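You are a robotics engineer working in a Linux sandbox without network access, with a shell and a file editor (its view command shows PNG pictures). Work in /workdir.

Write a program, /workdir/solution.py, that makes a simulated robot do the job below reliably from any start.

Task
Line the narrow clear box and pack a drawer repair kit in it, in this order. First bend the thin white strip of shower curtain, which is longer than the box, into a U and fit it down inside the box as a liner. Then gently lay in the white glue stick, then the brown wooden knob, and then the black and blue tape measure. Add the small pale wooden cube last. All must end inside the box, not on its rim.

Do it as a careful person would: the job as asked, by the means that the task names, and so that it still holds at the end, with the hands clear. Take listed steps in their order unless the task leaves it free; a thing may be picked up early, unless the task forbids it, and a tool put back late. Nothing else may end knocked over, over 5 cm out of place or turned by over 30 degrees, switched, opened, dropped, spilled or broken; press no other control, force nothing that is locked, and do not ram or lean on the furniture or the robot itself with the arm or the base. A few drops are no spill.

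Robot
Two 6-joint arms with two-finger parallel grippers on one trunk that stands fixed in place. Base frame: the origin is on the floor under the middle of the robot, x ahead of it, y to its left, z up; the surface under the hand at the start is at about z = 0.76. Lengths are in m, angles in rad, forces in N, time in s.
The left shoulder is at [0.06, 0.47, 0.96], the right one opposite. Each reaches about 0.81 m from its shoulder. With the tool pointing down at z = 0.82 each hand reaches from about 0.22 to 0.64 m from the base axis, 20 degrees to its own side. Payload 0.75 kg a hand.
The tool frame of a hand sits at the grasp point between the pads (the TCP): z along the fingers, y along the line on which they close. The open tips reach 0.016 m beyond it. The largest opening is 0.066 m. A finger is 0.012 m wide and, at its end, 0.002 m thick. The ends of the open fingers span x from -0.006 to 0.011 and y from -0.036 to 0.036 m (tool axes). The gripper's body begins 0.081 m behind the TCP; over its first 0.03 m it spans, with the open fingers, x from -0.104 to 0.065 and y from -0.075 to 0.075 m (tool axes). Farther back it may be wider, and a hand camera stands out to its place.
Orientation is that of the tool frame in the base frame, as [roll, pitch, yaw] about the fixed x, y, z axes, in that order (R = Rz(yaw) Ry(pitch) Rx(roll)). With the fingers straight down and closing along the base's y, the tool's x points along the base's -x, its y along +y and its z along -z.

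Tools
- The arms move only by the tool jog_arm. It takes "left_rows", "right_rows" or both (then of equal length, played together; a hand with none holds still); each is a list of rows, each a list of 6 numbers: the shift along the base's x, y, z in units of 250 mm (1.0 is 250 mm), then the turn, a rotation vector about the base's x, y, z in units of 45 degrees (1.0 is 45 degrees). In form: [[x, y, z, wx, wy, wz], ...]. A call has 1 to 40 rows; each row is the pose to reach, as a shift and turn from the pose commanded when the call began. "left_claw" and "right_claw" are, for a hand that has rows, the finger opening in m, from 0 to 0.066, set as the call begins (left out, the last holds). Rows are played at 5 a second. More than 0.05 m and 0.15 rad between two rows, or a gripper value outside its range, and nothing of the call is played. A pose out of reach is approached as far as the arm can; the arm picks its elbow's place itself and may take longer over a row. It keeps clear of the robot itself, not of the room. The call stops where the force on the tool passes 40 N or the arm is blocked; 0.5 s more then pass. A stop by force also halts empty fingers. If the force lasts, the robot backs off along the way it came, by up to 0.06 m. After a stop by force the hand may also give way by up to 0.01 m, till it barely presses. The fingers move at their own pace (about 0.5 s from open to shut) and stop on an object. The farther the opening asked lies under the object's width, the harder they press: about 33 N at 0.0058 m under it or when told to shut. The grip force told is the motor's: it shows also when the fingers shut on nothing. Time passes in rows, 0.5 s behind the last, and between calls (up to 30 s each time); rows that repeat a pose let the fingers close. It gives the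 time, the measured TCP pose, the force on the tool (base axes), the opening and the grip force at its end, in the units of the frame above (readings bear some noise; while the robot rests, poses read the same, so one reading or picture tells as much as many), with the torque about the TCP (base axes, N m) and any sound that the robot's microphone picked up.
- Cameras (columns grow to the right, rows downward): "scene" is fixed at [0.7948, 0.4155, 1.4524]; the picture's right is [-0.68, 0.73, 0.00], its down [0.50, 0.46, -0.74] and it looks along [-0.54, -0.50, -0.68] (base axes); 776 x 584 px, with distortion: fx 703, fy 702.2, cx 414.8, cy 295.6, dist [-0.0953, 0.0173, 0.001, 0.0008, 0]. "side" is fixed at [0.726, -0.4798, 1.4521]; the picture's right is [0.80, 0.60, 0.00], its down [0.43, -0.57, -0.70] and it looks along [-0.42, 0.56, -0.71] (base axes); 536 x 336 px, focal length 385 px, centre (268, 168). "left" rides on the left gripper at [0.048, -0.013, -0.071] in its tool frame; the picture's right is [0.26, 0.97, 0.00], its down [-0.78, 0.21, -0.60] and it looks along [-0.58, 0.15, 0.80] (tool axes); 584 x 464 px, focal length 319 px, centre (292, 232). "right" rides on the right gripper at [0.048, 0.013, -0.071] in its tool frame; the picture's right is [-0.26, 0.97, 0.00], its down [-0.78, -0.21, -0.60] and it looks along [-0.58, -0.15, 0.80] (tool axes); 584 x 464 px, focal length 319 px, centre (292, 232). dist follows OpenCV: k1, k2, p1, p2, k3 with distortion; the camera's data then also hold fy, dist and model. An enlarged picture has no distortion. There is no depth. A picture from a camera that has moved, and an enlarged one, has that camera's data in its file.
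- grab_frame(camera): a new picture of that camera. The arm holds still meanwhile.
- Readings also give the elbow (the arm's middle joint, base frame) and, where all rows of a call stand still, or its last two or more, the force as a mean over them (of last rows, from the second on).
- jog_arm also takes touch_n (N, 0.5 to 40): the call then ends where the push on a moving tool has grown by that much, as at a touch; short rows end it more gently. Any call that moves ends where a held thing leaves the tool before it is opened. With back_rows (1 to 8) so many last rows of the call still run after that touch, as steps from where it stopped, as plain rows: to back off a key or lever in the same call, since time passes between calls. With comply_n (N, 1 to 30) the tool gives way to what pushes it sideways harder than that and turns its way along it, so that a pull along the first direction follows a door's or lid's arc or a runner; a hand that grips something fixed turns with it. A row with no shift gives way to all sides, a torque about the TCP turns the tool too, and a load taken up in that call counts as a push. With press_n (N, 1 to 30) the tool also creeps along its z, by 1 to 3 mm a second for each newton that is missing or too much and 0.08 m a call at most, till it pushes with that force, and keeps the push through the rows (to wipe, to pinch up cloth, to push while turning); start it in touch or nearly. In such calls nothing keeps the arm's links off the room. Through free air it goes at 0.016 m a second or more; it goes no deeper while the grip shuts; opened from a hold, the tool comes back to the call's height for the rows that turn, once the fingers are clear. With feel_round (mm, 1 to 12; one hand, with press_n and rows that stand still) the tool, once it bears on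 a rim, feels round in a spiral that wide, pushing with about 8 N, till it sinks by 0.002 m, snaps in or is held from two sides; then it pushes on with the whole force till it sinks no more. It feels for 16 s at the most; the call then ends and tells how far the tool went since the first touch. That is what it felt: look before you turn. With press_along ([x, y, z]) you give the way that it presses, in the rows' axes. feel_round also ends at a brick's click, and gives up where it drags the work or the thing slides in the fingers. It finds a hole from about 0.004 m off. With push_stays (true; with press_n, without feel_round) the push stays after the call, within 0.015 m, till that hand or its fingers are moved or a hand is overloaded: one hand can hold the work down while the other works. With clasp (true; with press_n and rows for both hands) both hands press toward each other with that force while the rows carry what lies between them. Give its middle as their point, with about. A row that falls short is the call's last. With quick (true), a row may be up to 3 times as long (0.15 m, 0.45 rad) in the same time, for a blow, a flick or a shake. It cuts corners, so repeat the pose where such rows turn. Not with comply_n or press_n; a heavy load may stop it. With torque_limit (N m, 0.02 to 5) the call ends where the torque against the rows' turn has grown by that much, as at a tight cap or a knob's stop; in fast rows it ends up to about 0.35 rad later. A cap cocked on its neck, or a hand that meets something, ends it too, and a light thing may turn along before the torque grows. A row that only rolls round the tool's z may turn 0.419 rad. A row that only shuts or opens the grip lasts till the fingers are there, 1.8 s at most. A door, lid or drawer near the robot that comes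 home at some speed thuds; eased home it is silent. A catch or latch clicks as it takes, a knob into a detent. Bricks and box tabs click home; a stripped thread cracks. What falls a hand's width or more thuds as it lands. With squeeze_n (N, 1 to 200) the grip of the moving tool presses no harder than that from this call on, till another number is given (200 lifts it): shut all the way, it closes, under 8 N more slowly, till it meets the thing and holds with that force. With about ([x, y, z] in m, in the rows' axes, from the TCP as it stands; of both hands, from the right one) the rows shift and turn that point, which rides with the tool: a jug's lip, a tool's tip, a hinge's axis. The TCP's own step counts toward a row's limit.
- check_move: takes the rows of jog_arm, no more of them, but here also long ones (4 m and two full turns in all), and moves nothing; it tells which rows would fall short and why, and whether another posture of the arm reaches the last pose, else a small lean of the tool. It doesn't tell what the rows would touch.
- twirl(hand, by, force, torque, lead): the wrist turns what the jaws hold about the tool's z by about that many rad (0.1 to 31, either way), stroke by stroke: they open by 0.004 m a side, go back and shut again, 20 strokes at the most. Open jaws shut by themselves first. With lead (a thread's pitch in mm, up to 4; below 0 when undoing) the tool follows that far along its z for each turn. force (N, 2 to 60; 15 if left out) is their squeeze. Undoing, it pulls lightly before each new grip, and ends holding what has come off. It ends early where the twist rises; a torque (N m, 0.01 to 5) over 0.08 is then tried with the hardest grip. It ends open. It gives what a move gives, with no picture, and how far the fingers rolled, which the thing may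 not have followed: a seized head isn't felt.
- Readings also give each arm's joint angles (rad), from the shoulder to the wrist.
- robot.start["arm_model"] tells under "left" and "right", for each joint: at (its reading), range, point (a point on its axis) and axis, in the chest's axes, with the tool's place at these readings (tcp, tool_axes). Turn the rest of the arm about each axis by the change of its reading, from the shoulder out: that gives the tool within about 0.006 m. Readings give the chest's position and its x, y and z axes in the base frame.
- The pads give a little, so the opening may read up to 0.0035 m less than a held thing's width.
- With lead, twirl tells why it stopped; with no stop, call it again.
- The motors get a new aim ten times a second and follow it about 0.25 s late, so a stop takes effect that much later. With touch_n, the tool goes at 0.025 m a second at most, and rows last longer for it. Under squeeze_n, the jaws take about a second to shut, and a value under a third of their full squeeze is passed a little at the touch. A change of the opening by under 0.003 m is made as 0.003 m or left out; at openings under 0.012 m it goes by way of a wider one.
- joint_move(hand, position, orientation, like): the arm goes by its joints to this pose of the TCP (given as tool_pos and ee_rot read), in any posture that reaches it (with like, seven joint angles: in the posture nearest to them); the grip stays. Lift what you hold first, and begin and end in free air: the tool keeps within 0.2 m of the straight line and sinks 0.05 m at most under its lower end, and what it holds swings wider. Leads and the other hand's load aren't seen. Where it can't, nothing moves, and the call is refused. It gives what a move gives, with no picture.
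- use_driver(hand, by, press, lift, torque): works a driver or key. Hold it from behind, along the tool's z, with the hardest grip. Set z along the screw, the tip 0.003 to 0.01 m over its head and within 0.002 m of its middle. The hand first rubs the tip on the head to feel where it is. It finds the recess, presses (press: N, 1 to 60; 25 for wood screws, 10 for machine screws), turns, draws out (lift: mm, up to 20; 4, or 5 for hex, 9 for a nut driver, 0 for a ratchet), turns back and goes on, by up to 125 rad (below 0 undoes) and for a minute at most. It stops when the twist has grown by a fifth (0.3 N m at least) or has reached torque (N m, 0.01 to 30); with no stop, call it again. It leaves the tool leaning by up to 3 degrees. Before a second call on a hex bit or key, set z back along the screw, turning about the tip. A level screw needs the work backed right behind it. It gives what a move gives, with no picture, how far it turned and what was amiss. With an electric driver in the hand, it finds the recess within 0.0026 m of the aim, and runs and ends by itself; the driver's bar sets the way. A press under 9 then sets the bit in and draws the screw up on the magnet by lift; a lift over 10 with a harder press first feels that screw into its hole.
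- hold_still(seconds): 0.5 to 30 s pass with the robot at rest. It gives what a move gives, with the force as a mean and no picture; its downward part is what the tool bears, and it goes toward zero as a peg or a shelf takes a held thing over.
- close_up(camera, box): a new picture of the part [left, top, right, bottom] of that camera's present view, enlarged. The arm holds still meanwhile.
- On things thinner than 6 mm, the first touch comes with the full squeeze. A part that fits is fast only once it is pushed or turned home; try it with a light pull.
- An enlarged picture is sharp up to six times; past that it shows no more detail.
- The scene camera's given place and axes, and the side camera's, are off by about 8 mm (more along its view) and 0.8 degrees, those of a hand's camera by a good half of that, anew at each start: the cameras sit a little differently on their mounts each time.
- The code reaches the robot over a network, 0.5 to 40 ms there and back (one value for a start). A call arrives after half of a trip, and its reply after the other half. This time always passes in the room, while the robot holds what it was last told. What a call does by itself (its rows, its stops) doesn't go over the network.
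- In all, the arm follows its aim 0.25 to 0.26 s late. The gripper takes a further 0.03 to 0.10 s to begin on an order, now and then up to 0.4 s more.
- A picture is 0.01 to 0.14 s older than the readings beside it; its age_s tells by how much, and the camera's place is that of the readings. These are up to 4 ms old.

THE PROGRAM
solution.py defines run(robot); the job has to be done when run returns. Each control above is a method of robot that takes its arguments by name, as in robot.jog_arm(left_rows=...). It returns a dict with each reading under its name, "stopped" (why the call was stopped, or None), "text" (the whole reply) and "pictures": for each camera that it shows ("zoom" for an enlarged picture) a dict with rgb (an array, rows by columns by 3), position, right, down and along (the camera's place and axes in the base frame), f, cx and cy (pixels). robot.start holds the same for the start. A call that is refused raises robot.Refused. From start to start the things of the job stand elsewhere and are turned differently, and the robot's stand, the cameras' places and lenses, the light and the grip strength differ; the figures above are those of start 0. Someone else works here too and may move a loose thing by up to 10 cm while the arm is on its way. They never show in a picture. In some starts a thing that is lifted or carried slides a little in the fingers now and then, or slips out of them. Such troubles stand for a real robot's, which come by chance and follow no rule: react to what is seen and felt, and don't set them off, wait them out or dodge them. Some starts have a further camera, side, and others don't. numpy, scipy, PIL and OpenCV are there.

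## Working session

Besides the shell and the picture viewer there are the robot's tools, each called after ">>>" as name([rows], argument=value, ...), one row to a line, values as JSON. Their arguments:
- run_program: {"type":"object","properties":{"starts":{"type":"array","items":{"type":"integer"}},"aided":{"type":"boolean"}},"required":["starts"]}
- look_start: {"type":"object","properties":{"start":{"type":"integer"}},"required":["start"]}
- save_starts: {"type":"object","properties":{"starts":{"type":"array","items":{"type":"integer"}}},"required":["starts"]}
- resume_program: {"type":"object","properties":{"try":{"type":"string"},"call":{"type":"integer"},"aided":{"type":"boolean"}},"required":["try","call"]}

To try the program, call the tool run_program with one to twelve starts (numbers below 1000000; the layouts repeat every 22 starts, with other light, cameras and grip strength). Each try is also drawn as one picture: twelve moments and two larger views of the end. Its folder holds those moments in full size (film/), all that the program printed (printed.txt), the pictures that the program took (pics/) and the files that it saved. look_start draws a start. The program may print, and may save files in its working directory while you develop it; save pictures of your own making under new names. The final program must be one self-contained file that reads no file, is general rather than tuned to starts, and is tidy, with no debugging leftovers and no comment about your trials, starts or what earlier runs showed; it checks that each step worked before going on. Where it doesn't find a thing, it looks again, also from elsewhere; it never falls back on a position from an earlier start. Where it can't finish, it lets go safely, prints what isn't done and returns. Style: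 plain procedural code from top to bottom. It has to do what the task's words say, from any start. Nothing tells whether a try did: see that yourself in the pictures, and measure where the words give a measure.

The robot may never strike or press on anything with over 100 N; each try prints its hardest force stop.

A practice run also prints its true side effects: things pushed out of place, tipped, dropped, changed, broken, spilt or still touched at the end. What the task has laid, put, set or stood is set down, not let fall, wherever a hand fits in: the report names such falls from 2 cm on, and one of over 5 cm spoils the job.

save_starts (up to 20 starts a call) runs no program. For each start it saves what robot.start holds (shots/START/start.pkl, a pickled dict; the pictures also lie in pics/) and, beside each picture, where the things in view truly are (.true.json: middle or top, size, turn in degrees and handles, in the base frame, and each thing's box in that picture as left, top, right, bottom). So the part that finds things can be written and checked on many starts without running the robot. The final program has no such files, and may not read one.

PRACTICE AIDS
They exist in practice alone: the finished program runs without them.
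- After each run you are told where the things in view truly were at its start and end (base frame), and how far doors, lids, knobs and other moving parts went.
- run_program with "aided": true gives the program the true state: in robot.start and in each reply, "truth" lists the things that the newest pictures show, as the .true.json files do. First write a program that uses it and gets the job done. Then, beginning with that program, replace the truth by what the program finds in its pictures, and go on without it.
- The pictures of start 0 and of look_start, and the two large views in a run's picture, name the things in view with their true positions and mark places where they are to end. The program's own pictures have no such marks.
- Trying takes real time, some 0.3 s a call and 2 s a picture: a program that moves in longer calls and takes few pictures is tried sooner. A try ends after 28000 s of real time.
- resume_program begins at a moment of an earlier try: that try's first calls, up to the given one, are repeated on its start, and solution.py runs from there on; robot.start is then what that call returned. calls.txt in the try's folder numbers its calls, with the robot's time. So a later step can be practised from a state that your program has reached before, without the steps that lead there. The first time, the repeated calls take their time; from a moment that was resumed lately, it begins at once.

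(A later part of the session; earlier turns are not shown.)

```bash
cd /workdir && ls src dev && cat src/30*.py src/40*.py
```

```text
dev:
ba0.py
ba1.py
base.py
brief.sh
crop.py
data.py
dbg.py
e1.py
e10.py
e11.py
e12.py
e13.py
e14.py
e15.py
e16.py
e17.py
e18.py
e19.py
e2.py
e20.py
e21.py
e3.py
e4.py
e5.py
e6.py
e7.py
e8.py
e9.py
fm.py
fm2.py
fm3.py
fric.py
fric2.py
hang.py
held.py
kin.py
lay.py
lib.py
mk.sh
mont.py
ov.py
pnp.py
pnp2.py
src_v3
sub.py
t1.py
t10.py
t11.py
t12.py
t13.py
t2.py
t3.py
t4.py
t5.py
t6.py
t7.py
t8.py
t9.py
vv.py

src:
10_head.py
20_arm.py
30_cal.py
40_see.py
50_plan.py
60_track.py
70_liner.py
80_pack.py

# ---------------------------------------------------------------- cameras

def camera_axes(picture):
    return upright(np.array([picture["right"], picture["down"], picture["along"]]).T)


def place_camera(view, error):
    """True place and axes of a hand's camera, given the joint offsets and the camera's shift on its mount."""
    p, R, _ = forward(state[view["hand"]], view["q"] + error[:6])
    return p + R @ (view["mount"] + error[6:9]), R @ turn(error[9:]) @ view["mount_axes"]


def take_picture(hand):
    """A picture of the hand's camera, with the camera's true pose."""
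    robot = state["robot"]
    state["reply"] = robot.hold_still(seconds=0.5)
    picture = robot.grab_frame(camera=hand)["pictures"][hand]
    q = read_joints(hand)
    p, R, _ = forward(state[hand], q)
    view = dict(hand=hand, q=q, gap=gap(hand), rgb=np.asarray(picture["rgb"]), f=picture["f"],
                centre=np.array([picture["cx"], picture["cy"]]) - 0.5,
                mount=(np.array(picture["position"]) - p) @ R, mount_axes=R.T @ camera_axes(picture))
    view["C"], view["R"] = place_camera(view, state[hand]["error"])
    return view


def project(view, points):
    local = (points - view["C"]) @ view["R"]
    return local[..., :2] / np.maximum(local[..., 2:], 1e-3) * view["f"] + view["centre"]


def sight(view, pixels):
    """The directions of these pixels in the camera's own axes."""
    flat = (pixels - view["centre"]) / view["f"]
    return unit(np.concatenate([flat, np.ones_like(flat[..., :1])], axis=-1))


def back_project(view, pixels, height):
    ray = sight(view, pixels) @ view["R"].T
    return view["C"] + ray * (height - view["C"][2]) / np.minimum(ray[..., 2:], -1e-3)


def find_fingertips(views):
    """The open fingers' outline in a hand's pictures, and the pixel in the middle of each fingertip's edge."""
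    bright = np.percentile([view["rgb"].max(axis=2) for view in views], 75, axis=0).astype(np.float32)
    level = 0.5 * (np.percentile(bright, 5) + np.percentile(bright, 70))
    fine = cv2.resize(bright, None, fx=4, fy=4, interpolation=cv2.INTER_CUBIC) < level
    edges = []
    for outline in cv2.findContours(fine.astype(np.uint8), cv2.RETR_EXTERNAL, cv2.CHAIN_APPROX_NONE)[0]:
        corners = (cv2.approxPolyDP(outline, 5, True)[:, 0] + 0.5) / 4 - 0.5
        edges += zip(corners, np.roll(corners, 1, axis=0))
    edges = np.array(edges)
    ends = back_project(dict(views[0], C=views[0]["mount"] * [1, 1, -1], R=views[0]["mount_axes"] * [[1], [1], [-1]]),
                        edges, -TIP[2])[..., :2]
    tips = []
    for side in (-1, 1):
        miss = (np.linalg.norm(np.abs(ends[:, 0] - ends[:, 1]) - [0.01, 0], axis=1)
                + 0.25 * np.linalg.norm(ends.mean(axis=1) - [TIP[0], side * OPEN / 2], axis=1))
        if miss.min() < 0.006:
            tips.append((TIP + [0, side * views[0]["gap"] / 2, 0], edges[miss.argmin()].mean(axis=0)))
    return bright < level, tips


def find_features(view, fingers):
    free = cv2.dilate(fingers.astype(np.uint8), np.ones((11, 11), np.uint8)) == 0
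    sift = cv2.SIFT_create(1000, contrastThreshold=0.008, edgeThreshold=8, enable_precise_upscale=True)
    points, words = sift.detectAndCompute(cv2.cvtColor(view["rgb"], cv2.COLOR_RGB2GRAY), free.astype(np.uint8))
    if len(points) < 2:
        return np.eye(3), np.eye(3, 128, dtype=np.float32), np.ones(3)
    return (sight(view, np.array([point.pt for point in points])), np.sqrt(words / words.sum(axis=1, keepdims=True)),
            np.array([max(1.0, point.size / 4) for point in points]))


def match_features(views, features, slack):
    """Like features of two pictures whose rays meet, to within slack (rad), at about the table's level."""
    matches = []
    for a, b in itertools.combinations(range(len(views)), 2):
        base = views[b]["C"] - views[a]["C"]
        if np.linalg.norm(base) < 0.02:
            continue
        likeness = features[a][1] @ features[b][1].T
        i, j = np.arange(len(likeness)), likeness.argmax(axis=1)
        best, mutual = likeness[i, j], likeness.argmax(axis=0)[j] == i
        likeness[i, j] = 0
        keep = mutual & (1 - best < 0.7 * (1 - likeness.max(axis=1)))
        i, j = i[keep], j[keep]
        ray_a, ray_b = features[a][0][i] @ views[a]["R"].T, features[b][0][j] @ views[b]["R"].T
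        point, miss = meet(views[a]["C"], ray_a, views[b]["C"], ray_b)
        keep = (np.abs(miss) < slack) & (np.abs(point[:, 2] - 0.8) < 0.1 + 2 * slack)
        if keep.sum() >= 5:
            matches += [(a, b, *features[a][0][k], *features[b][0][m], max(features[a][2][k], features[b][2][m]))
                        for k, m in zip(i[keep], j[keep])]
    return np.array(matches).reshape(-1, 9)


def meet(from_a, ray_a, from_b, ray_b):
    """Where pairs of rays come nearest, and the angle by which they miss each other."""
    base, normal = from_b - from_a, np.cross(ray_a, ray_b)
    reach = (np.cross(base, ray_b) * normal).sum(axis=1) / ((normal ** 2).sum(axis=1) + 1e-12)
    lever = np.hypot(np.linalg.norm(np.cross(base, ray_a), axis=1), np.linalg.norm(np.cross(base, ray_b), axis=1))
    return from_a + reach[:, None] * ray_a, (normal * base).sum(axis=1) / (lever + 1e-9)


def calibrate(views):
    """Fit both arms' joint offsets and camera mounts so that the pictures agree; then measure the table's level."""
    spread = np.tile([0.02, 0.01, 0.01, 0.05, 0.05, 0.08] + [0.005] * 3 + [0.01] * 3, 2)
    sample, fingers, tips = {}, {}, {}
    for hand in HANDS:
        own = [view for view in views if view["hand"] == hand]
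        sample[hand] = own[0]
        fingers[hand], tips[hand] = find_fingertips(own)
    features = [find_features(view, fingers[view["hand"]]) for view in views]

    def crossings(errors, matches):
        for view in views:
            view["C"], view["R"] = place_camera(view, errors.reshape(2, 12)[HANDS.index(view["hand"])])
        C, R = np.array([view["C"] for view in views]), np.array([view["R"] for view in views])
        a, b = matches[:, :2].T.astype(int)
        return meet(C[a], np.einsum("nij,nj->ni", R[a], matches[:, 2:5]),
                    C[b], np.einsum("nij,nj->ni", R[b], matches[:, 5:8]))

    def misses(errors, matches, scale):
        miss = crossings(errors, matches)[1] * views[0]["f"] / matches[:, 8] / scale
        parts = [np.sign(miss) * np.sqrt(np.log1p(miss ** 2)), errors / spread]
        for hand, error in zip(HANDS, errors.reshape(2, 12)):
            own = dict(sample[hand], C=sample[hand]["mount"] + error[6:9], R=turn(error[9:]) @ sample[hand]["mount_axes"])
            parts += [project(own, tip) - pixel for tip, pixel in tips[hand]]
        return np.concatenate(parts)

    errors = np.concatenate([state[hand]["error"] for hand in HANDS])
    for slack, scales in ((0.1, (8, 3, 1)), (0.01, (0.7,))):
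        matches = match_features(views, features, slack)
        if len(matches) < 100:
            return False
        for scale in scales:
            errors = optimize.least_squares(misses, errors, x_scale=spread, args=(matches, scale), max_nfev=12).x
        points, miss = crossings(errors, matches)
    for hand, error in zip(HANDS, errors.reshape(2, 12)):
        state[hand]["error"] = error
    good = np.abs(miss) * views[0]["f"] < 0.7
    levels = np.arange(0.74, 0.78, 0.0002)
    counts = np.exp(-0.5 * ((points[good, 2] - levels[:, None]) / 0.001) ** 2).sum(axis=1)
    state["table"] = levels[counts.argmax()]
    return good.sum() > 300


SURVEY = [   # for the right hand, mirrored for the left: x, y, z, lean sideways, lean forward, yaw
    (0.30, -0.12, 1.08, 0.0, 0.0, 0.0), (0.27, -0.04, 1.04, 0.15, 0.15, 0.15), (0.33, -0.02, 0.97, 0.45, -0.1, -0.2),
    (0.36, -0.06, 0.94, 0.3, -0.45, 0.1), (0.38, -0.10, 0.98, 0.0, 0.1, 0.7), (0.40, -0.16, 1.00, -0.2, 0.2, 1.2),
    (0.35, -0.22, 0.95, -0.3, 0.3, 0.5), (0.30, -0.24, 1.02, 0.1, 0.35, 0.0), (0.40, -0.22, 0.94, 0.4, 0.2, -0.5),
    (0.42, -0.28, 1.02, 0.1, 0.1, -1.0), (0.32, -0.34, 1.00, -0.1, -0.1, -0.3), (0.30, -0.36, 1.06, 0.0, 0.25, 0.3)]


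def survey_pose(hand, x, y, z, sideways, ahead, yaw):
    mirror = -SIDE[hand]
    return np.array([x, mirror * y, z]), turn([mirror * sideways, 0, 0]) @ turn([0, ahead, 0]) @ turn(mirror * yaw * UP) @ DOWN


def park(hand):
    move(hand, *survey_pose(hand, *SURVEY[-1]))


def survey():
    """Look over the table from many sides with each hand in turn."""
    views = []
    park("left")
    for hand in HANDS:
        for stop in SURVEY:
            move(hand, *survey_pose(hand, *stop), claw=OPEN)
            views.append(take_picture(hand))
    return views



# ---------------------------------------------------------------- finding things

def ring(length, width, corner, height):
    """A level rectangle with round corners, as points all round."""
    angle = (np.repeat(np.arange(4), 7) + np.tile(np.linspace(0, 1, 7), 4)) * np.pi / 2
    centre = np.repeat([[1, 1], [-1, 1], [-1, -1], [1, -1]], 7, axis=0) * [length / 2 - corner, width / 2 - corner]
    return np.c_[centre + corner * np.c_[np.cos(angle), np.sin(angle)], np.full(28, height)]


def disc(radius, height):
    return ring(2 * radius, 2 * radius, radius, height)


RIM, FLOOR, BOARD = 0.061, 0.0045, 0.009    # over the table
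SHAPES = {    # points whose hull is the thing at rest: x along it, z up from what it lies on
    "box": np.vstack([ring(0.162, 0.090, 0.025, 0.0565), ring(0.161, 0.089, 0.025, 0.0595)]),
    "strip": ring(0.208, 0.060, 0.0, 0.001),
    "folded strip": ring(0.08, 0.060, 0.0, 0.004),
    "stick": np.vstack([disc(0.0055, end)[:, ::-1] for end in (-0.05, 0.05)]) + 0.0055 * UP,
    "knob": np.vstack([disc(0.010, 0.0), disc(0.0155, 0.004), disc(0.016, 0.010), disc(0.011, 0.027)]),
    "tape": np.vstack([np.vstack([disc(0.0345, side * 0.0145)[:, [0, 2, 1]], disc(0.026, side * 0.018)[:, [0, 2, 1]],
                                  [[-0.0355, side * 0.0145, -0.032], [0.0355, side * 0.0145, -0.032]]])
                       for side in (-1, 1)]).clip([-1, -1, -0.032]) + 0.032 * UP,
    "cube": np.vstack([ring(0.022, 0.022, 0.0, 0.0), ring(0.022, 0.022, 0.0, 0.024)])}
STRIPS = ("strip", "folded strip")
FALLEN = dict(knob=turn([0, 1.83, 0]), tape=turn([np.pi / 2, 0, 0]))      # how these lie when they have toppled
STEP = dict(zip(SHAPES, (0.03, 0.05, 0.05, 0.1, 0.4, 0.4, 0.4)))          # a plain edge in each thing's cue
CLEAR = dict(zip(SHAPES, (0.7, 0.5, 0.42, 0.58, 0.45, 0.45, 0.5)))        # share of the outline that has to show


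def finger(side, opening):
    """Points whose hull is one finger, in the tool frame."""
    levels = ((0.0, -0.002, 0.009, 0.002), (0.052, -0.021, 0.018, 0.024), (0.075, -0.030, 0.027, 0.028))
    return np.array([(x, side * (opening / 2 + y), TIP[2] - up)
                     for up, back, front, thick in levels for x in (back, front) for y in (0.0, thick)])


def hide(view, points, margin=5):
    """Mark the part of a picture that the hull of these points covers."""
    points = points[(points - view["C"]) @ view["R"][:, 2] > 0.005]
    if len(points) > 2:
        outline = cv2.convexHull(project(view, points).clip(-8000, 8000).astype(np.int32))
        cv2.fillConvexPoly(view["free"], outline, 0.0)
        cv2.polylines(view["free"], [outline], True, 0.0, 2 * margin)


def prepare(view):
    """Add a picture's colours relative to the table's, its glare, and what its own fingers leave free."""
    p, R, _ = forward(state[view["hand"]], view["q"] + state[view["hand"]]["error"][:6])
    view["free"] = np.ones(view["rgb"].shape[:2], np.float32)
    for side in (-1, 1):
        hide(view, p + finger(side, view["gap"]) @ R.T)
    rgb = view["rgb"].astype(np.float32) + 8
    sample = rgb[view["free"] > 0][::7]
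    sample = sample[sample.max(axis=1) > 0.6 * np.percentile(sample.max(axis=1), 90)]
    tint = np.ptp(np.log(sample), axis=1)
    view["colour"] = np.log(rgb / np.median(sample[tint <= np.percentile(tint, 20) + 0.08], axis=0)).astype(np.float32)
    view["glare"] = cv2.GaussianBlur((view["rgb"].min(axis=2) > 247).astype(np.float32), (0, 0), 1)
    return view


def cue(view, name):
    """A picture in which the thing is brighter than its surroundings."""
    red, green, blue = cv2.split(view["colour"])
    if name == "box" or name in STRIPS:
        return (red + green + blue) / 3
    if name == "stick":
        return blue
    if name == "knob":
        like = np.minimum(red - green - 0.3, green - blue + 0.1)
    elif name == "cube":
        like = np.minimum(np.minimum(red - blue - 0.22, 0.35 - red + green), green + 1.1)
    else:
        like = np.maximum(-0.9 - np.maximum(red, green), blue - green - 0.3)
    return (0.5 + 4 * like).clip(0, 1)


def sample_at(image, pixels):
    pixels = pixels.astype(np.float32)
    return cv2.remap(image, pixels[..., 0], pixels[..., 1], cv2.INTER_LINEAR)


def smooth(image, free, sigma):
    return cv2.GaussianBlur(image * free, (0, 0), sigma) / (cv2.GaussianBlur(free, (0, 0), sigma) + 1e-6)


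def silhouette(view, points, count=80):
    """Evenly spread points of the hull's outline as the camera sees it, and the outward normals in the picture."""
    order = cv2.convexHull(project(view, points).astype(np.float32), returnPoints=False)[:, 0]
    corners = points[np.r_[order, order[0]]]
    run = np.r_[0, np.linalg.norm(np.diff(corners, axis=0), axis=1).cumsum()]
    at = (np.arange(count) + 0.5) / count * run[-1]
    along = unit(np.diff(project(view, corners), axis=0)[np.searchsorted(run, at) - 1] + 1e-9)
    return np.array([np.interp(at, run, corners[:, k]) for k in range(3)]).T, along[:, ::-1] * [1, -1]


def edge_scores(name, views, cues, p, R, shifts, turns, size):
    """How well the outline, moved in each of these ways, lies on edges of that size, and how much of it is seen;
    each for the thing's +x, +y, -x and -y side."""
    score, seen = np.zeros((2, len(shifts), 4))
    for view, image in zip(views, cues):
        points, normals = silhouette(view, p + SHAPES[name] @ R.T)
        pixels = project(view, (points - p) @ turns.transpose(0, 2, 1) + p + shifts[:, None])
        wide = np.clip(size * view["f"] / np.linalg.norm(p - view["C"]), 1.3, 12)
        image = smooth(image, view["free"], 0.6 * wide)
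        ends = [pixels + wide * way for way in (-normals, normals, normals[:, ::-1] * [1, -1], normals[:, ::-1] * [-1, 1])]
        inside, outside, ahead, behind = (sample_at(image, end) for end in ends)
        free = sample_at(view["free"], ends[0]) * sample_at(view["free"], ends[1])
        step = inside - outside
        if name in STRIPS:   # white on a table that is white with glare can't show
            free = free * (1 - sample_at(view["glare"], ends[1]))
        if name == "box":    # the clear rim shows as a step either way or as a thin dark line
            step = np.maximum(np.abs(step), 2 * (inside + outside - 2 * sample_at(image, pixels)))
        step = np.sign(step) * np.maximum(np.abs(step) - np.abs(ahead - behind), 0)
        local = ((points - p) @ R)[:, :2] / SHAPES[name][:, :2].max(axis=0)
        sides = np.eye(4)[np.c_[local, -local].argmax(axis=1)] / len(points)
        score += (free * np.tanh(step / STEP[name])) @ sides
        seen += free @ sides
    return score, seen


def fit(name, views, p, R, span=0.012, ways=None):
    """Slide and turn a thing's outline onto its edges in the pictures.

    The ways are twists (shift, turn); left out, it moves as on a table. The result holds the pose, how clear the
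    edges are (0 to 1) in all and on each side, and how many outlines' worth of them were in view."""
    if ways is None:
        ways = np.eye(6)[[0, 1] if name == "knob" and abs(R[2, 2]) > 0.9 else [0, 1, 5]]
    ways = ways * np.repeat([1.0, 0.7 / np.linalg.norm(SHAPES[name][:, :2], axis=1).max()], 3)
    grid = np.array(list(itertools.product((0, -1, 1, -2, 2, -3, 3)[:7 if len(ways) < 4 else 5], repeat=len(ways)))) @ ways
    views = [view for view in views if sample_at(view["free"], project(view, p + SHAPES[name] @ R.T)[None]).mean() > 0.1]
    cues = [cue(view, name) for view in views]
    for size in np.geomspace(span / 3, {"strip": 0.0008, "folded strip": 0.002}.get(name, 0.0002), 5):
        shifts, turns = size * grid[:, :3], turn(size * grid[:, 3:])
        score, seen = edge_scores(name, views, cues, p, R, shifts, turns, size * 0.7)
        best = np.argmax(score.sum(axis=1) - 0.002 * np.linalg.norm(grid[:, :3], axis=1))
        p, R = p + shifts[best], turns[best] @ R
    score, seen = score[best], seen[best]
    return dict(p=p, R=R, clear=score.sum() / (seen.sum() + 0.05), sides=score / (seen + 0.03), seen=seen.sum())


def candidates(name, views, low, high, level, lie, count=4):
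    """The likeliest poses of a thing that lies in this way, at this level, within a rectangle of the table."""
    cell = 0.002
    points = SHAPES[name] @ lie.T
    foot = np.r_[points[:, :2].mean(axis=0), points[:, 2].min() - SHAPES[name][:, 2].min()]
    points = points - foot
    places = np.stack(np.meshgrid(*(np.arange(a - 0.11, b + 0.11, cell) for a, b in zip(low, high)),
                                  [level + points[:, 2].mean()], indexing="ij"), axis=-1)[:, :, 0]
    total, weight = np.zeros((2,) + places.shape[:2], np.float32)
    for view in views:
        pixels = project(view, places)
        free = cv2.erode(sample_at(view["free"], pixels), np.ones((3, 3)))
        flat = sample_at(smooth(cue(view, name), view["free"], 0.8), pixels)
        if name == "box":
            flat = np.tanh(np.hypot(*np.gradient(flat)) / (0.5 * STEP[name]))
        elif name == "stick" or name in STRIPS:
            flat = np.tanh((flat - smooth(flat, free, 3)) / (0.3 * STEP[name]))
        total += flat * free
        weight += free
    total /= weight + 0.3
    best, yaws = np.full((2,) + total.shape, -np.inf)
    reach = int(np.linalg.norm(points[:, :2], axis=1).max() / cell) + 10
    for yaw in np.arange(0, np.pi if lie[2, 2] > 0.9 else 2 * np.pi, 4.0 / (reach - 10)):
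        corners = (points @ turn(yaw * UP).T)[:, 1::-1] / cell + reach
        shape = np.zeros((2 * reach + 1,) * 2, np.float32)
        cv2.fillConvexPoly(shape, cv2.convexHull((16 * corners).astype(np.int32)), 1.0, shift=4)
        if name == "box":
            shape = np.hypot(*np.gradient(cv2.GaussianBlur(shape, (0, 0), 1)))
        shape -= cv2.GaussianBlur(shape, (0, 0), 4)
        across = np.tensordot(heading(yaw + np.pi / 2)[:2], np.indices(shape.shape) - reach, 1)
        score = np.minimum(*(cv2.filter2D(total, -1, shape * (side * across > 0)) for side in (-1, 1)))
        best, yaws = np.maximum(best, score), np.where(score > best, yaw, yaws)
    inside = np.all((places[..., :2] >= low) & (places[..., :2] <= high), axis=-1)
    peaks = np.argwhere(inside & (best == ndimage.maximum_filter(best, 9)))
    peaks = peaks[np.argsort(-best[tuple(peaks.T)])[:count]]
    return [(np.r_[places[i, j, :2], level] - turn(yaws[i, j] * UP) @ foot, turn(yaws[i, j] * UP) @ lie) for i, j in peaks]


def middle(name, thing):
    return thing["p"] + thing["R"] @ SHAPES[name].mean(axis=0)


def over_box(point):
    box = state["things"].get("box")
    return box is not None and np.all(np.abs((point - box["p"]) @ box["R"])[:2] < [0.07, 0.035])


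def settle(name, views, found):
    """Fit a thing anew at the level of what it lies on: the box's floor, the wooden board or the table."""
    points = found["p"] + SHAPES[name] @ found["R"].T
    centre, level = middle(name, found), state["table"]
    if name == "box" or name in STRIPS:
        return found
    if over_box(centre):
        level += FLOOR
    else:
        around = points + 0.008 * unit((points - centre) * [1, 1, 0] + 1e-9)
        around[:, 2] = level + BOARD
        pixels = [project(view, around)[None] for view in views]
        wood = [sample_at(cue(view, "cube"), each) - 0.5 for view, each in zip(views, pixels)]
        level += BOARD * (np.sum(wood * np.array([sample_at(view["free"], each) for view, each in zip(views, pixels)])) > 0)
    rise = level - points[:, 2].min()
    return fit(name, views, found["p"] + rise * UP, found["R"]) if abs(rise) > 0.001 else found


def shows(name, found, share=1.0):
    return found["clear"] > share * CLEAR[name] and found["seen"] > 0.2


def merit(found):
    return found["clear"] * found["seen"] / (found["seen"] + 0.3)


def find(name, views, low=(0.2, -0.56), high=(0.6, 0.46)):
    """The thing's pose within a rectangle of the table, or None where these pictures don't show it."""
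    levels = state["table"] + np.array([0.0, BOARD] if name == "stick" else [0.0])
    lies = [np.eye(3), FALLEN[name]] if name in FALLEN else [np.eye(3)]
    fits = [fit(name, views, p, R) for level in levels for lie in lies
            for p, R in candidates(name, views, low, high, level, lie)]
    if name in STRIPS:      # both edges and an end have to show, as other straight edges are plainer
        fits = [found for found in fits if min(*found["sides"][1::2], found["sides"][::2].max()) > 0.25]
    fits = [settle(name, views, found) for found in fits if found["clear"] > 0.8 * CLEAR[name]]
    return max((found for found in fits if shows(name, found) and found["seen"] > 0.6), key=merit, default=None)
```

```bash
cd /workdir && cat src/50*.py src/60*.py
```

```text
# ---------------------------------------------------------------- planning grips

LEANS = (0.15, 0.3, 0.0, 0.45, -0.15, 0.6, -0.3, 0.75, -0.45, -0.6)
GRIPS = {   # width in the fingers, opening on the way to it, the grip's height on the thing and depth in the fingers
    "stick": dict(width=0.010, opening=0.030, height=0.0055, depth=0.003, yaw=0.0, leans=LEANS),
    "knob": dict(width=0.021, opening=0.043, height=0.026, depth=0.009, yaw=0.0, leans=LEANS),
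    "tape": dict(width=0.032, opening=0.056, height=0.045, depth=0.017, yaw=0.0, leans=LEANS),
    "cube": dict(width=0.022, opening=0.044, height=0.015, depth=0.009, yaw=0.0, leans=LEANS),
    "fallen knob": dict(width=0.021, opening=0.046, height=0.024, depth=0.006, yaw=0.0, leans=(-1.83, -1.6, -2.05)),
    "fallen tape": dict(width=0.058, opening=OPEN, height=0.057, depth=0.005, yaw=np.pi / 2, leans=(0.9, -0.9, 1.05, -1.05))}
TURNS = dict(stick=2, knob=24, tape=2, cube=4)      # the kit in its order, and how many turns of each look alike
RELEASE = 0.007     # the fingers open by this much to let go
TRAVEL = 0.13       # height of the fingertips over the table on their way
BODY = [((-0.025, -0.075, -0.078), (0.025, 0.075, -0.078)), ((0.02, -0.035, -0.073), (0.058, 0.035, -0.073)),
        ((0.065, -0.035, -0.11), (0.065, 0.035, -0.083)), ((-0.098, -0.023, -0.089), (-0.02, 0.023, -0.089)),
        ((-0.118, -0.023, -0.13), (-0.118, 0.023, -0.11))]      # faces of the rail, the camera and the housing
FACES = {name: np.unique(ConvexHull(points).equations.round(5), axis=0) for name, points in dict(
    {name: SHAPES[name] for name in TURNS}, box=np.vstack([ring(0.162, 0.090, 0.024, RIM), ring(0.162, 0.090, 0.024, 0.0)]),
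    hollow=np.vstack([ring(0.131, 0.058, 0.014, -0.01), ring(0.160, 0.092, 0.023, 2 * RIM - FLOOR)])).items()}


def hand_points(opening):
    """Points all over the hand, in the tool frame."""
    parts = [np.mgrid[tuple(slice(a, b + 1e-6, (b - a) / np.ceil((b - a) / 0.008) if b > a else 1)
                            for a, b in zip(*face))].reshape(3, -1).T for face in BODY]
    for side in (-1, 1):
        tip, knee, root = finger(side, opening).reshape(3, 4, 3)
        parts += [np.linspace(tip, knee, 16).reshape(-1, 3), np.linspace(knee, root, 6).reshape(-1, 3)]
    return np.vstack(parts)


def clearance(points, things):
    """For each set of points, how near it comes to these things (up to 0.012 m)."""
    room = np.full(points.shape[:-1], 0.012)
    for name, thing in things.items():
        if name in FACES:
            local = (points - thing["p"]) @ thing["R"]
            near = np.all(np.abs(local) < np.abs(SHAPES[name]).max(axis=0) + 0.012, axis=-1)
            local = np.c_[local[near], np.ones(near.sum())]
            away = (local @ FACES[name].T).max(axis=1)
            if name == "box":
                away = np.maximum(away, -(local @ FACES["hollow"].T).max(axis=1))
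            room[near] = np.minimum(room[near], away)
    return room.min(axis=-1)


def tool_axes(yaw, lean=0.0):
    """Fingers down, with the camera's side toward this heading and the hand leaning that way."""
    return turn(yaw * UP) @ turn([0, lean, 0]) @ np.diag([1.0, -1.0, -1.0])


def make_hold(style, lean):
    """A way to hold a thing: the tool's pose in the thing's own frame, and the fingers' opening on it."""
    R = tool_axes(style["yaw"], lean)
    p = style["height"] * UP - R @ (TIP - style["depth"] * UP)
    p[2] = max(p[2], 0.002 + 0.006 * abs(np.sin(lean)) - (R @ TIP)[2])
    return dict(p=p, R=R, width=style["width"])


def grip_pose(hold, thing):
    """The tool's pose when it holds a thing that has this pose."""
    return thing["p"] + thing["R"] @ hold["p"], thing["R"] @ hold["R"]


def way_out(R):
    """The steepest way up that leaves a thing between the fingers untouched."""
    return unit(UP - R[:, 1] * R[2, 1])


def raised(p, R, height=TRAVEL):
    """This place of the tool, lifted till the fingertips are at least that high over the table."""
    return p + UP * max(0.0, state["table"] + height - (p + R @ TIP)[2])


def strain(hand, p, R):
    """A cost for how far a pose stretches or twists the arm; endless out of reach."""
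    if np.linalg.norm(p - 0.2 * R[:, 2] - state[hand]["point"][1]) > 0.605:
        return np.inf
    q = posture(hand, p, R)
    return np.inf if q is None else (max(0.0, 1.0 - q[2]) / 0.25) ** 2 + (q[5] / 2.2) ** 4


def best_grip(hand, name, hold, choices, opening, things):
    """Of these poses of a thing, the one at which the hand has the most room and ease; and its cost."""
    others = {each: thing for each, thing in things.items() if each != name}
    poses = [grip_pose(hold, choice) for choice in choices]
    shell = hand_points(opening)
    points = np.array([p + shell @ R.T for p, R in poses])
    ways = np.array([way_out(R) for _, R in poses])[:, None]
    room = np.min([clearance(points + rise * ways, others) for rise in (0.0, 0.02, 0.04)], axis=0)
    over = points[..., 2] - state["table"] + np.where(shell[:, 2] < -0.06, -0.008, 0.006)
    room = np.minimum(room, over.min(axis=1))
    costs = np.where(room < -0.002, np.inf, (np.maximum(0.0, 0.008 - room) / 0.002) ** 2)
    costs += [choice.get("cost", 0.0) for choice in choices]
    best = dict(cost=np.inf)
    for k in np.argsort(costs):
        if costs[k] >= best["cost"]:
            break
        p, R = poses[k]
        cost = costs[k] + strain(hand, raised(p, R), R)
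        if cost < best["cost"] and strain(hand, p, R) < np.inf:
            best = dict(choices[k], cost=cost, room=room[k])
    return best


def spot(name, things, layout):
    """Where a thing is to go, in the box's frame: the stick along one wall, the knob at one end, the tape behind
    it, and the cube on the knob, as the floor is full by then."""
    end, side = layout
    if name == "stick":
        return np.array([0.0, side * 0.019, FLOOR + 0.002])
    if name == "knob":
        return np.array([end * 0.039, -side * 0.004, FLOOR])
    knob = (things["knob"]["p"] - things["box"]["p"] + SHAPES["knob"] @ things["knob"]["R"].T) @ things["box"]["R"]
    if name == "tape":
        return np.array([-end * np.clip(0.058 - end * knob[:, 0].mean(), 0.016, 0.027), -side * 0.003, FLOOR])
    return np.r_[knob[:, :2].mean(axis=0), knob[:, 2].max()]


def fallen(name, things):
    return name in FALLEN and things[name]["R"][2, 2] < 0.7


def box_goals(name, things, layout):
    """The poses in which a thing may be let go in the box."""
    rolls = dict(stick=np.arange(-0.5, 0.51, 0.1), knob=(-0.24, -0.12, 0.0, 0.12, 0.24)).get(name, (0.0,))
    turns = 24 if name == "cube" else TURNS[name]
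    lie = FALLEN[name] if name == "knob" and fallen(name, things) else np.eye(3)
    box, centre = things["box"], SHAPES[name].mean(axis=0)
    place = spot(name, things, layout) + (0.001 - ((SHAPES[name] - centre) @ lie[2]).min()) * UP
    choices = []
    for yaw, roll in itertools.product(np.arange(turns) * 2 * np.pi / turns, rolls):
        pose, rest = (dict(p=box["p"] + box["R"] @ place - R @ centre, R=R)
                      for R in (box["R"] @ turn(yaw * UP) @ turn([each, 0, 0]) @ lie for each in (roll, 0.0)))
        choices.append(dict(pose, rest=rest, cost=(roll / (0.5 if name == "stick" else 0.14)) ** 2))
    return choices


def table_goals(name, things):
    """The poses in which a toppled thing may be stood up again where it lies."""
    floor = (things[name]["p"] + SHAPES[name] @ things[name]["R"].T)[:, 2].min()
    place = np.r_[middle(name, things[name])[:2], floor + 0.002]
    return [dict(p=place, R=turn(yaw * UP)) for yaw in np.arange(16) * np.pi / 8]


def plan_take(hand, name, style, hold, things):
    thing = things[name]
    choices = [dict(p=thing["p"], R=thing["R"] @ turn(2 * np.pi * k / TURNS[name] * UP)) for k in range(TURNS[name])]
    plans = []
    for share in (1.0, 0.5):
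        opening = style["width"] + share * (style["opening"] - style["width"])
        take = best_grip(hand, name, hold, choices, opening, things)
        plans.append(dict(take, opening=opening, cost=take["cost"] + 6 * (1 - share)))
    return min(plans, key=lambda take: take["cost"])


def plan_move(name, things, goals):
    """The hand and the hold with which a thing is best brought from where it lies to one of these goals."""
    style = GRIPS["fallen " + name if fallen(name, things) else name]
    best = dict(cost=np.inf)
    for lean, hand in itertools.product(style["leans"], HANDS):
        cost, hold = ((abs(lean) - abs(style["leans"][0])) / 0.35) ** 2 + (lean < 0), make_hold(style, lean)
        if cost < best["cost"]:
            take = plan_take(hand, name, style, hold, things)
            if cost + take["cost"] < best["cost"]:
                put = best_grip(hand, name, hold, goals, hold["width"] + RELEASE, things)
                if cost + take["cost"] + put["cost"] < best["cost"]:
                    best = dict(cost=cost + take["cost"] + put["cost"], hand=hand, hold=hold, take=take, put=put)
    return best


def packing_cost(layout):
    """How awkward it would be to put the rest of the kit in, one thing after another."""
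    things, total = dict(state["things"]), 0.0
    for name in TURNS:
        if name not in state["packed"]:
            total += min(plan_move(name, things, box_goals(name, things, layout))["cost"], 100.0)
            box = things["box"]
            things[name] = dict(p=box["p"] + box["R"] @ spot(name, things, layout), R=box["R"])
    return total


# ---------------------------------------------------------------- moving about and keeping track

def other(hand):
    return HANDS[1 - HANDS.index(hand)]


def go(hand, p, R, **options):
    """Move, and see that nothing stopped the arm and that what is held is still in the fingers."""
    stopped, held = move(hand, p, R, **options) or "", state["held"]
    if held and ("left the tool" in stopped or gap(held["hand"]) < 0.75 * held["width"]):
        state["held"], state["things"][held["name"]] = None, dict(held["home"], p=tool_pose(held["hand"])[0])
        grip(held["hand"], held["width"] + 0.02)
        raise Trouble("the %s slipped out of the fingers" % held["name"])
    if "left the tool" in stopped:
        stopped = move(hand, p, R, **options)
    if stopped:
        raise Trouble("the %s arm was stopped: %s" % (hand, stopped))


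def within_reach(hand, p, R):
    """This place of the tool, drawn toward the shoulder as far as the arm needs to reach it."""
    inward = unit((state[hand]["point"][0] - p) * [1, 1, 0])
    return next((at for at in p + np.arange(0, 0.1, 0.01)[:, None] * inward if posture(hand, at, R) is not None), p)


def rise(hand, height=TRAVEL):
    """Lift the fingertips to that height, along the fingers at first."""
    at, axes = tool_pose(hand)
    for level, way in ((min(height, 0.075), way_out(axes)), (height, UP)):
        lift = raised(at, axes, level)[2] - at[2]
        if lift > 0.01:
            at = within_reach(hand, at + lift * way / max(way[2], 0.8), axes)
            go(hand, at, axes, step=0.015)


def travel(hand, p, R, **options):
    """Go to a pose by way of a height that clears everything on the table."""
    rise(hand)
    go(hand, within_reach(hand, raised(p, R), R), R, **options)


def viewpoint(target, yaw, height, slant):
    """The upright tool's pose from which its camera looks down on a target from that side."""
    return (np.r_[target[:2], state["table"] + height] + heading(yaw) * ((height + 0.04) * np.tan(slant) - 0.048),
            tool_axes(yaw))


def stand_by(hand, work):
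    """Put the free hand out of the other's way, where it has the box in view."""
    box = state["things"]["box"]["p"]
    y = SIDE[hand] * (max(SIDE[hand] * work[1], SIDE[hand] * box[1], -0.03) + 0.27)
    p = np.array([np.clip(box[0] - 0.03, 0.34, 0.42), y, state["table"] + 0.27])
    if np.linalg.norm(tool_pose(hand)[0] - p) > 0.03:
        travel(hand, p, tool_axes(np.arctan2(*(p - box)[1::-1])), claw=OPEN)


def look(hand):
    """A picture for finding things in, with the other hand marked as in the way."""
    view = prepare(take_picture(hand))
    p, R = tool_pose(other(hand))
    body = np.vstack([np.reshape(BODY, (-1, 3)), np.reshape(BODY, (-1, 3)) * [-1, -1, 1] * [0.3, 1, 1], disc(0.05, -0.26)])
    for part in (finger(-1, gap(other(hand))), finger(1, gap(other(hand))), body):
        hide(view, p + part @ R.T)
    return view


def without(views, things):
    """The same pictures with these things marked as in the way."""
    views = [dict(view, free=view["free"].copy()) for view in views]
    for view, (name, thing) in itertools.product(views, things.items()):
        hide(view, thing["p"] + SHAPES[name] @ thing["R"].T)
    return views


def carried(thing, old, new):
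    """A thing's pose after what it rides on has gone from one pose to another."""
    R = new["R"] @ old["R"].T
    return dict(thing, p=new["p"] + R @ (thing["p"] - old["p"]), R=R @ thing["R"])


def note(name, found):
    """Keep a thing's pose; what lies in the box moves with it."""
    things = state["things"]
    if name == "box" and name in things:
        if found["R"][:, 0] @ things[name]["R"][:, 0] < 0:
            found = dict(found, R=found["R"] @ turn(np.pi * UP))
        for packed in state["packed"]:
            things[packed] = carried(things[packed], things[name], found)
    things[name] = found


def still_there(name, views):
    """Whether the pictures show a thing about where it was; its pose is brought up to date."""
    things = state["things"]
    if name == "box":
        views = without(views, {each: things[each] for each in TURNS if each in things})
    stays, moved = (fit(name, views, things[name]["p"], things[name]["R"], span) for span in (0.0025, 0.012))
    found = moved if moved["clear"] > stays["clear"] + 0.05 and shows(name, moved) else stays
    there = shows(name, found, 0.75)
    if there:
        note(name, found)
    return there


def search(name, hands=HANDS):
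    """Look for a thing from several sides, first round where it last was, then all over the table.

    Returns the shape in which it was found."""
    kinds = STRIPS if name in STRIPS else (name,)
    last = state["things"].get(name, dict(p=np.array([0.4, 0.0, 0.0])))["p"]
    targets = [last] + [np.array([0.38, y, 0.0]) for y in sorted((-0.35, -0.12, 0.12, 0.35), key=lambda y: abs(y - last[1]))]
    views = []
    for target in targets:
        hand = min(hands, key=lambda each: -SIDE[each] * target[1])
        if other(hand) in hands:
            travel(other(hand), *survey_pose(other(hand), *SURVEY[-1]), claw=OPEN)
        for yaw in SIDE[hand] * np.array([0.5, 1.2, 1.9, 2.6]):
            p, R = viewpoint(target, yaw, 0.2, 0.55)
            if p[0] > 0.22 and strain(hand, p, R) < np.inf and np.linalg.norm(p - tool_pose(other(hand))[0]) > 0.22:
                travel(hand, p, R, claw=OPEN)
                views.append(look(hand))
        for kind in kinds if len(views) > 1 else ():
            found = find(kind, views, last[:2] - 0.13, last[:2] + 0.13) or find(kind, views)
            if found:
                note(kind, found)
                return kind
    raise Trouble("the %s is not to be seen" % name)


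def find_box_again(hand):
    """Draw the loaded hand back and let the free one look for the box."""
    rise(hand, 0.27 if state["held"]["name"] in STRIPS else TRAVEL)
    at, axes = tool_pose(hand)
    go(hand, np.array([0.36, at[1] + SIDE[hand] * 0.17, at[2]]), axes)
    search("box", [other(hand)])
    stand_by(other(hand), state["things"]["box"]["p"])


def inspect(hand):
    """Two pictures of the box, one of them from above by this hand; the box's pose is brought up to date."""
    box = state["things"]["box"]
    along = SIDE[hand] * np.sign(box["R"][1, 0]) * box["R"][:, 0]
    poses = [viewpoint(box["p"], np.arctan2(along[1], along[0]), 0.17, slant) for slant in (0.4, 0.55, 0.7, 0.85)]
    travel(hand, *next((pose for pose in poses if strain(hand, *pose) < 3), poses[-1]), claw=OPEN)
    views = [look(hand), look(other(hand))]
    if not still_there("box", views):
        search("box")
    return views
```

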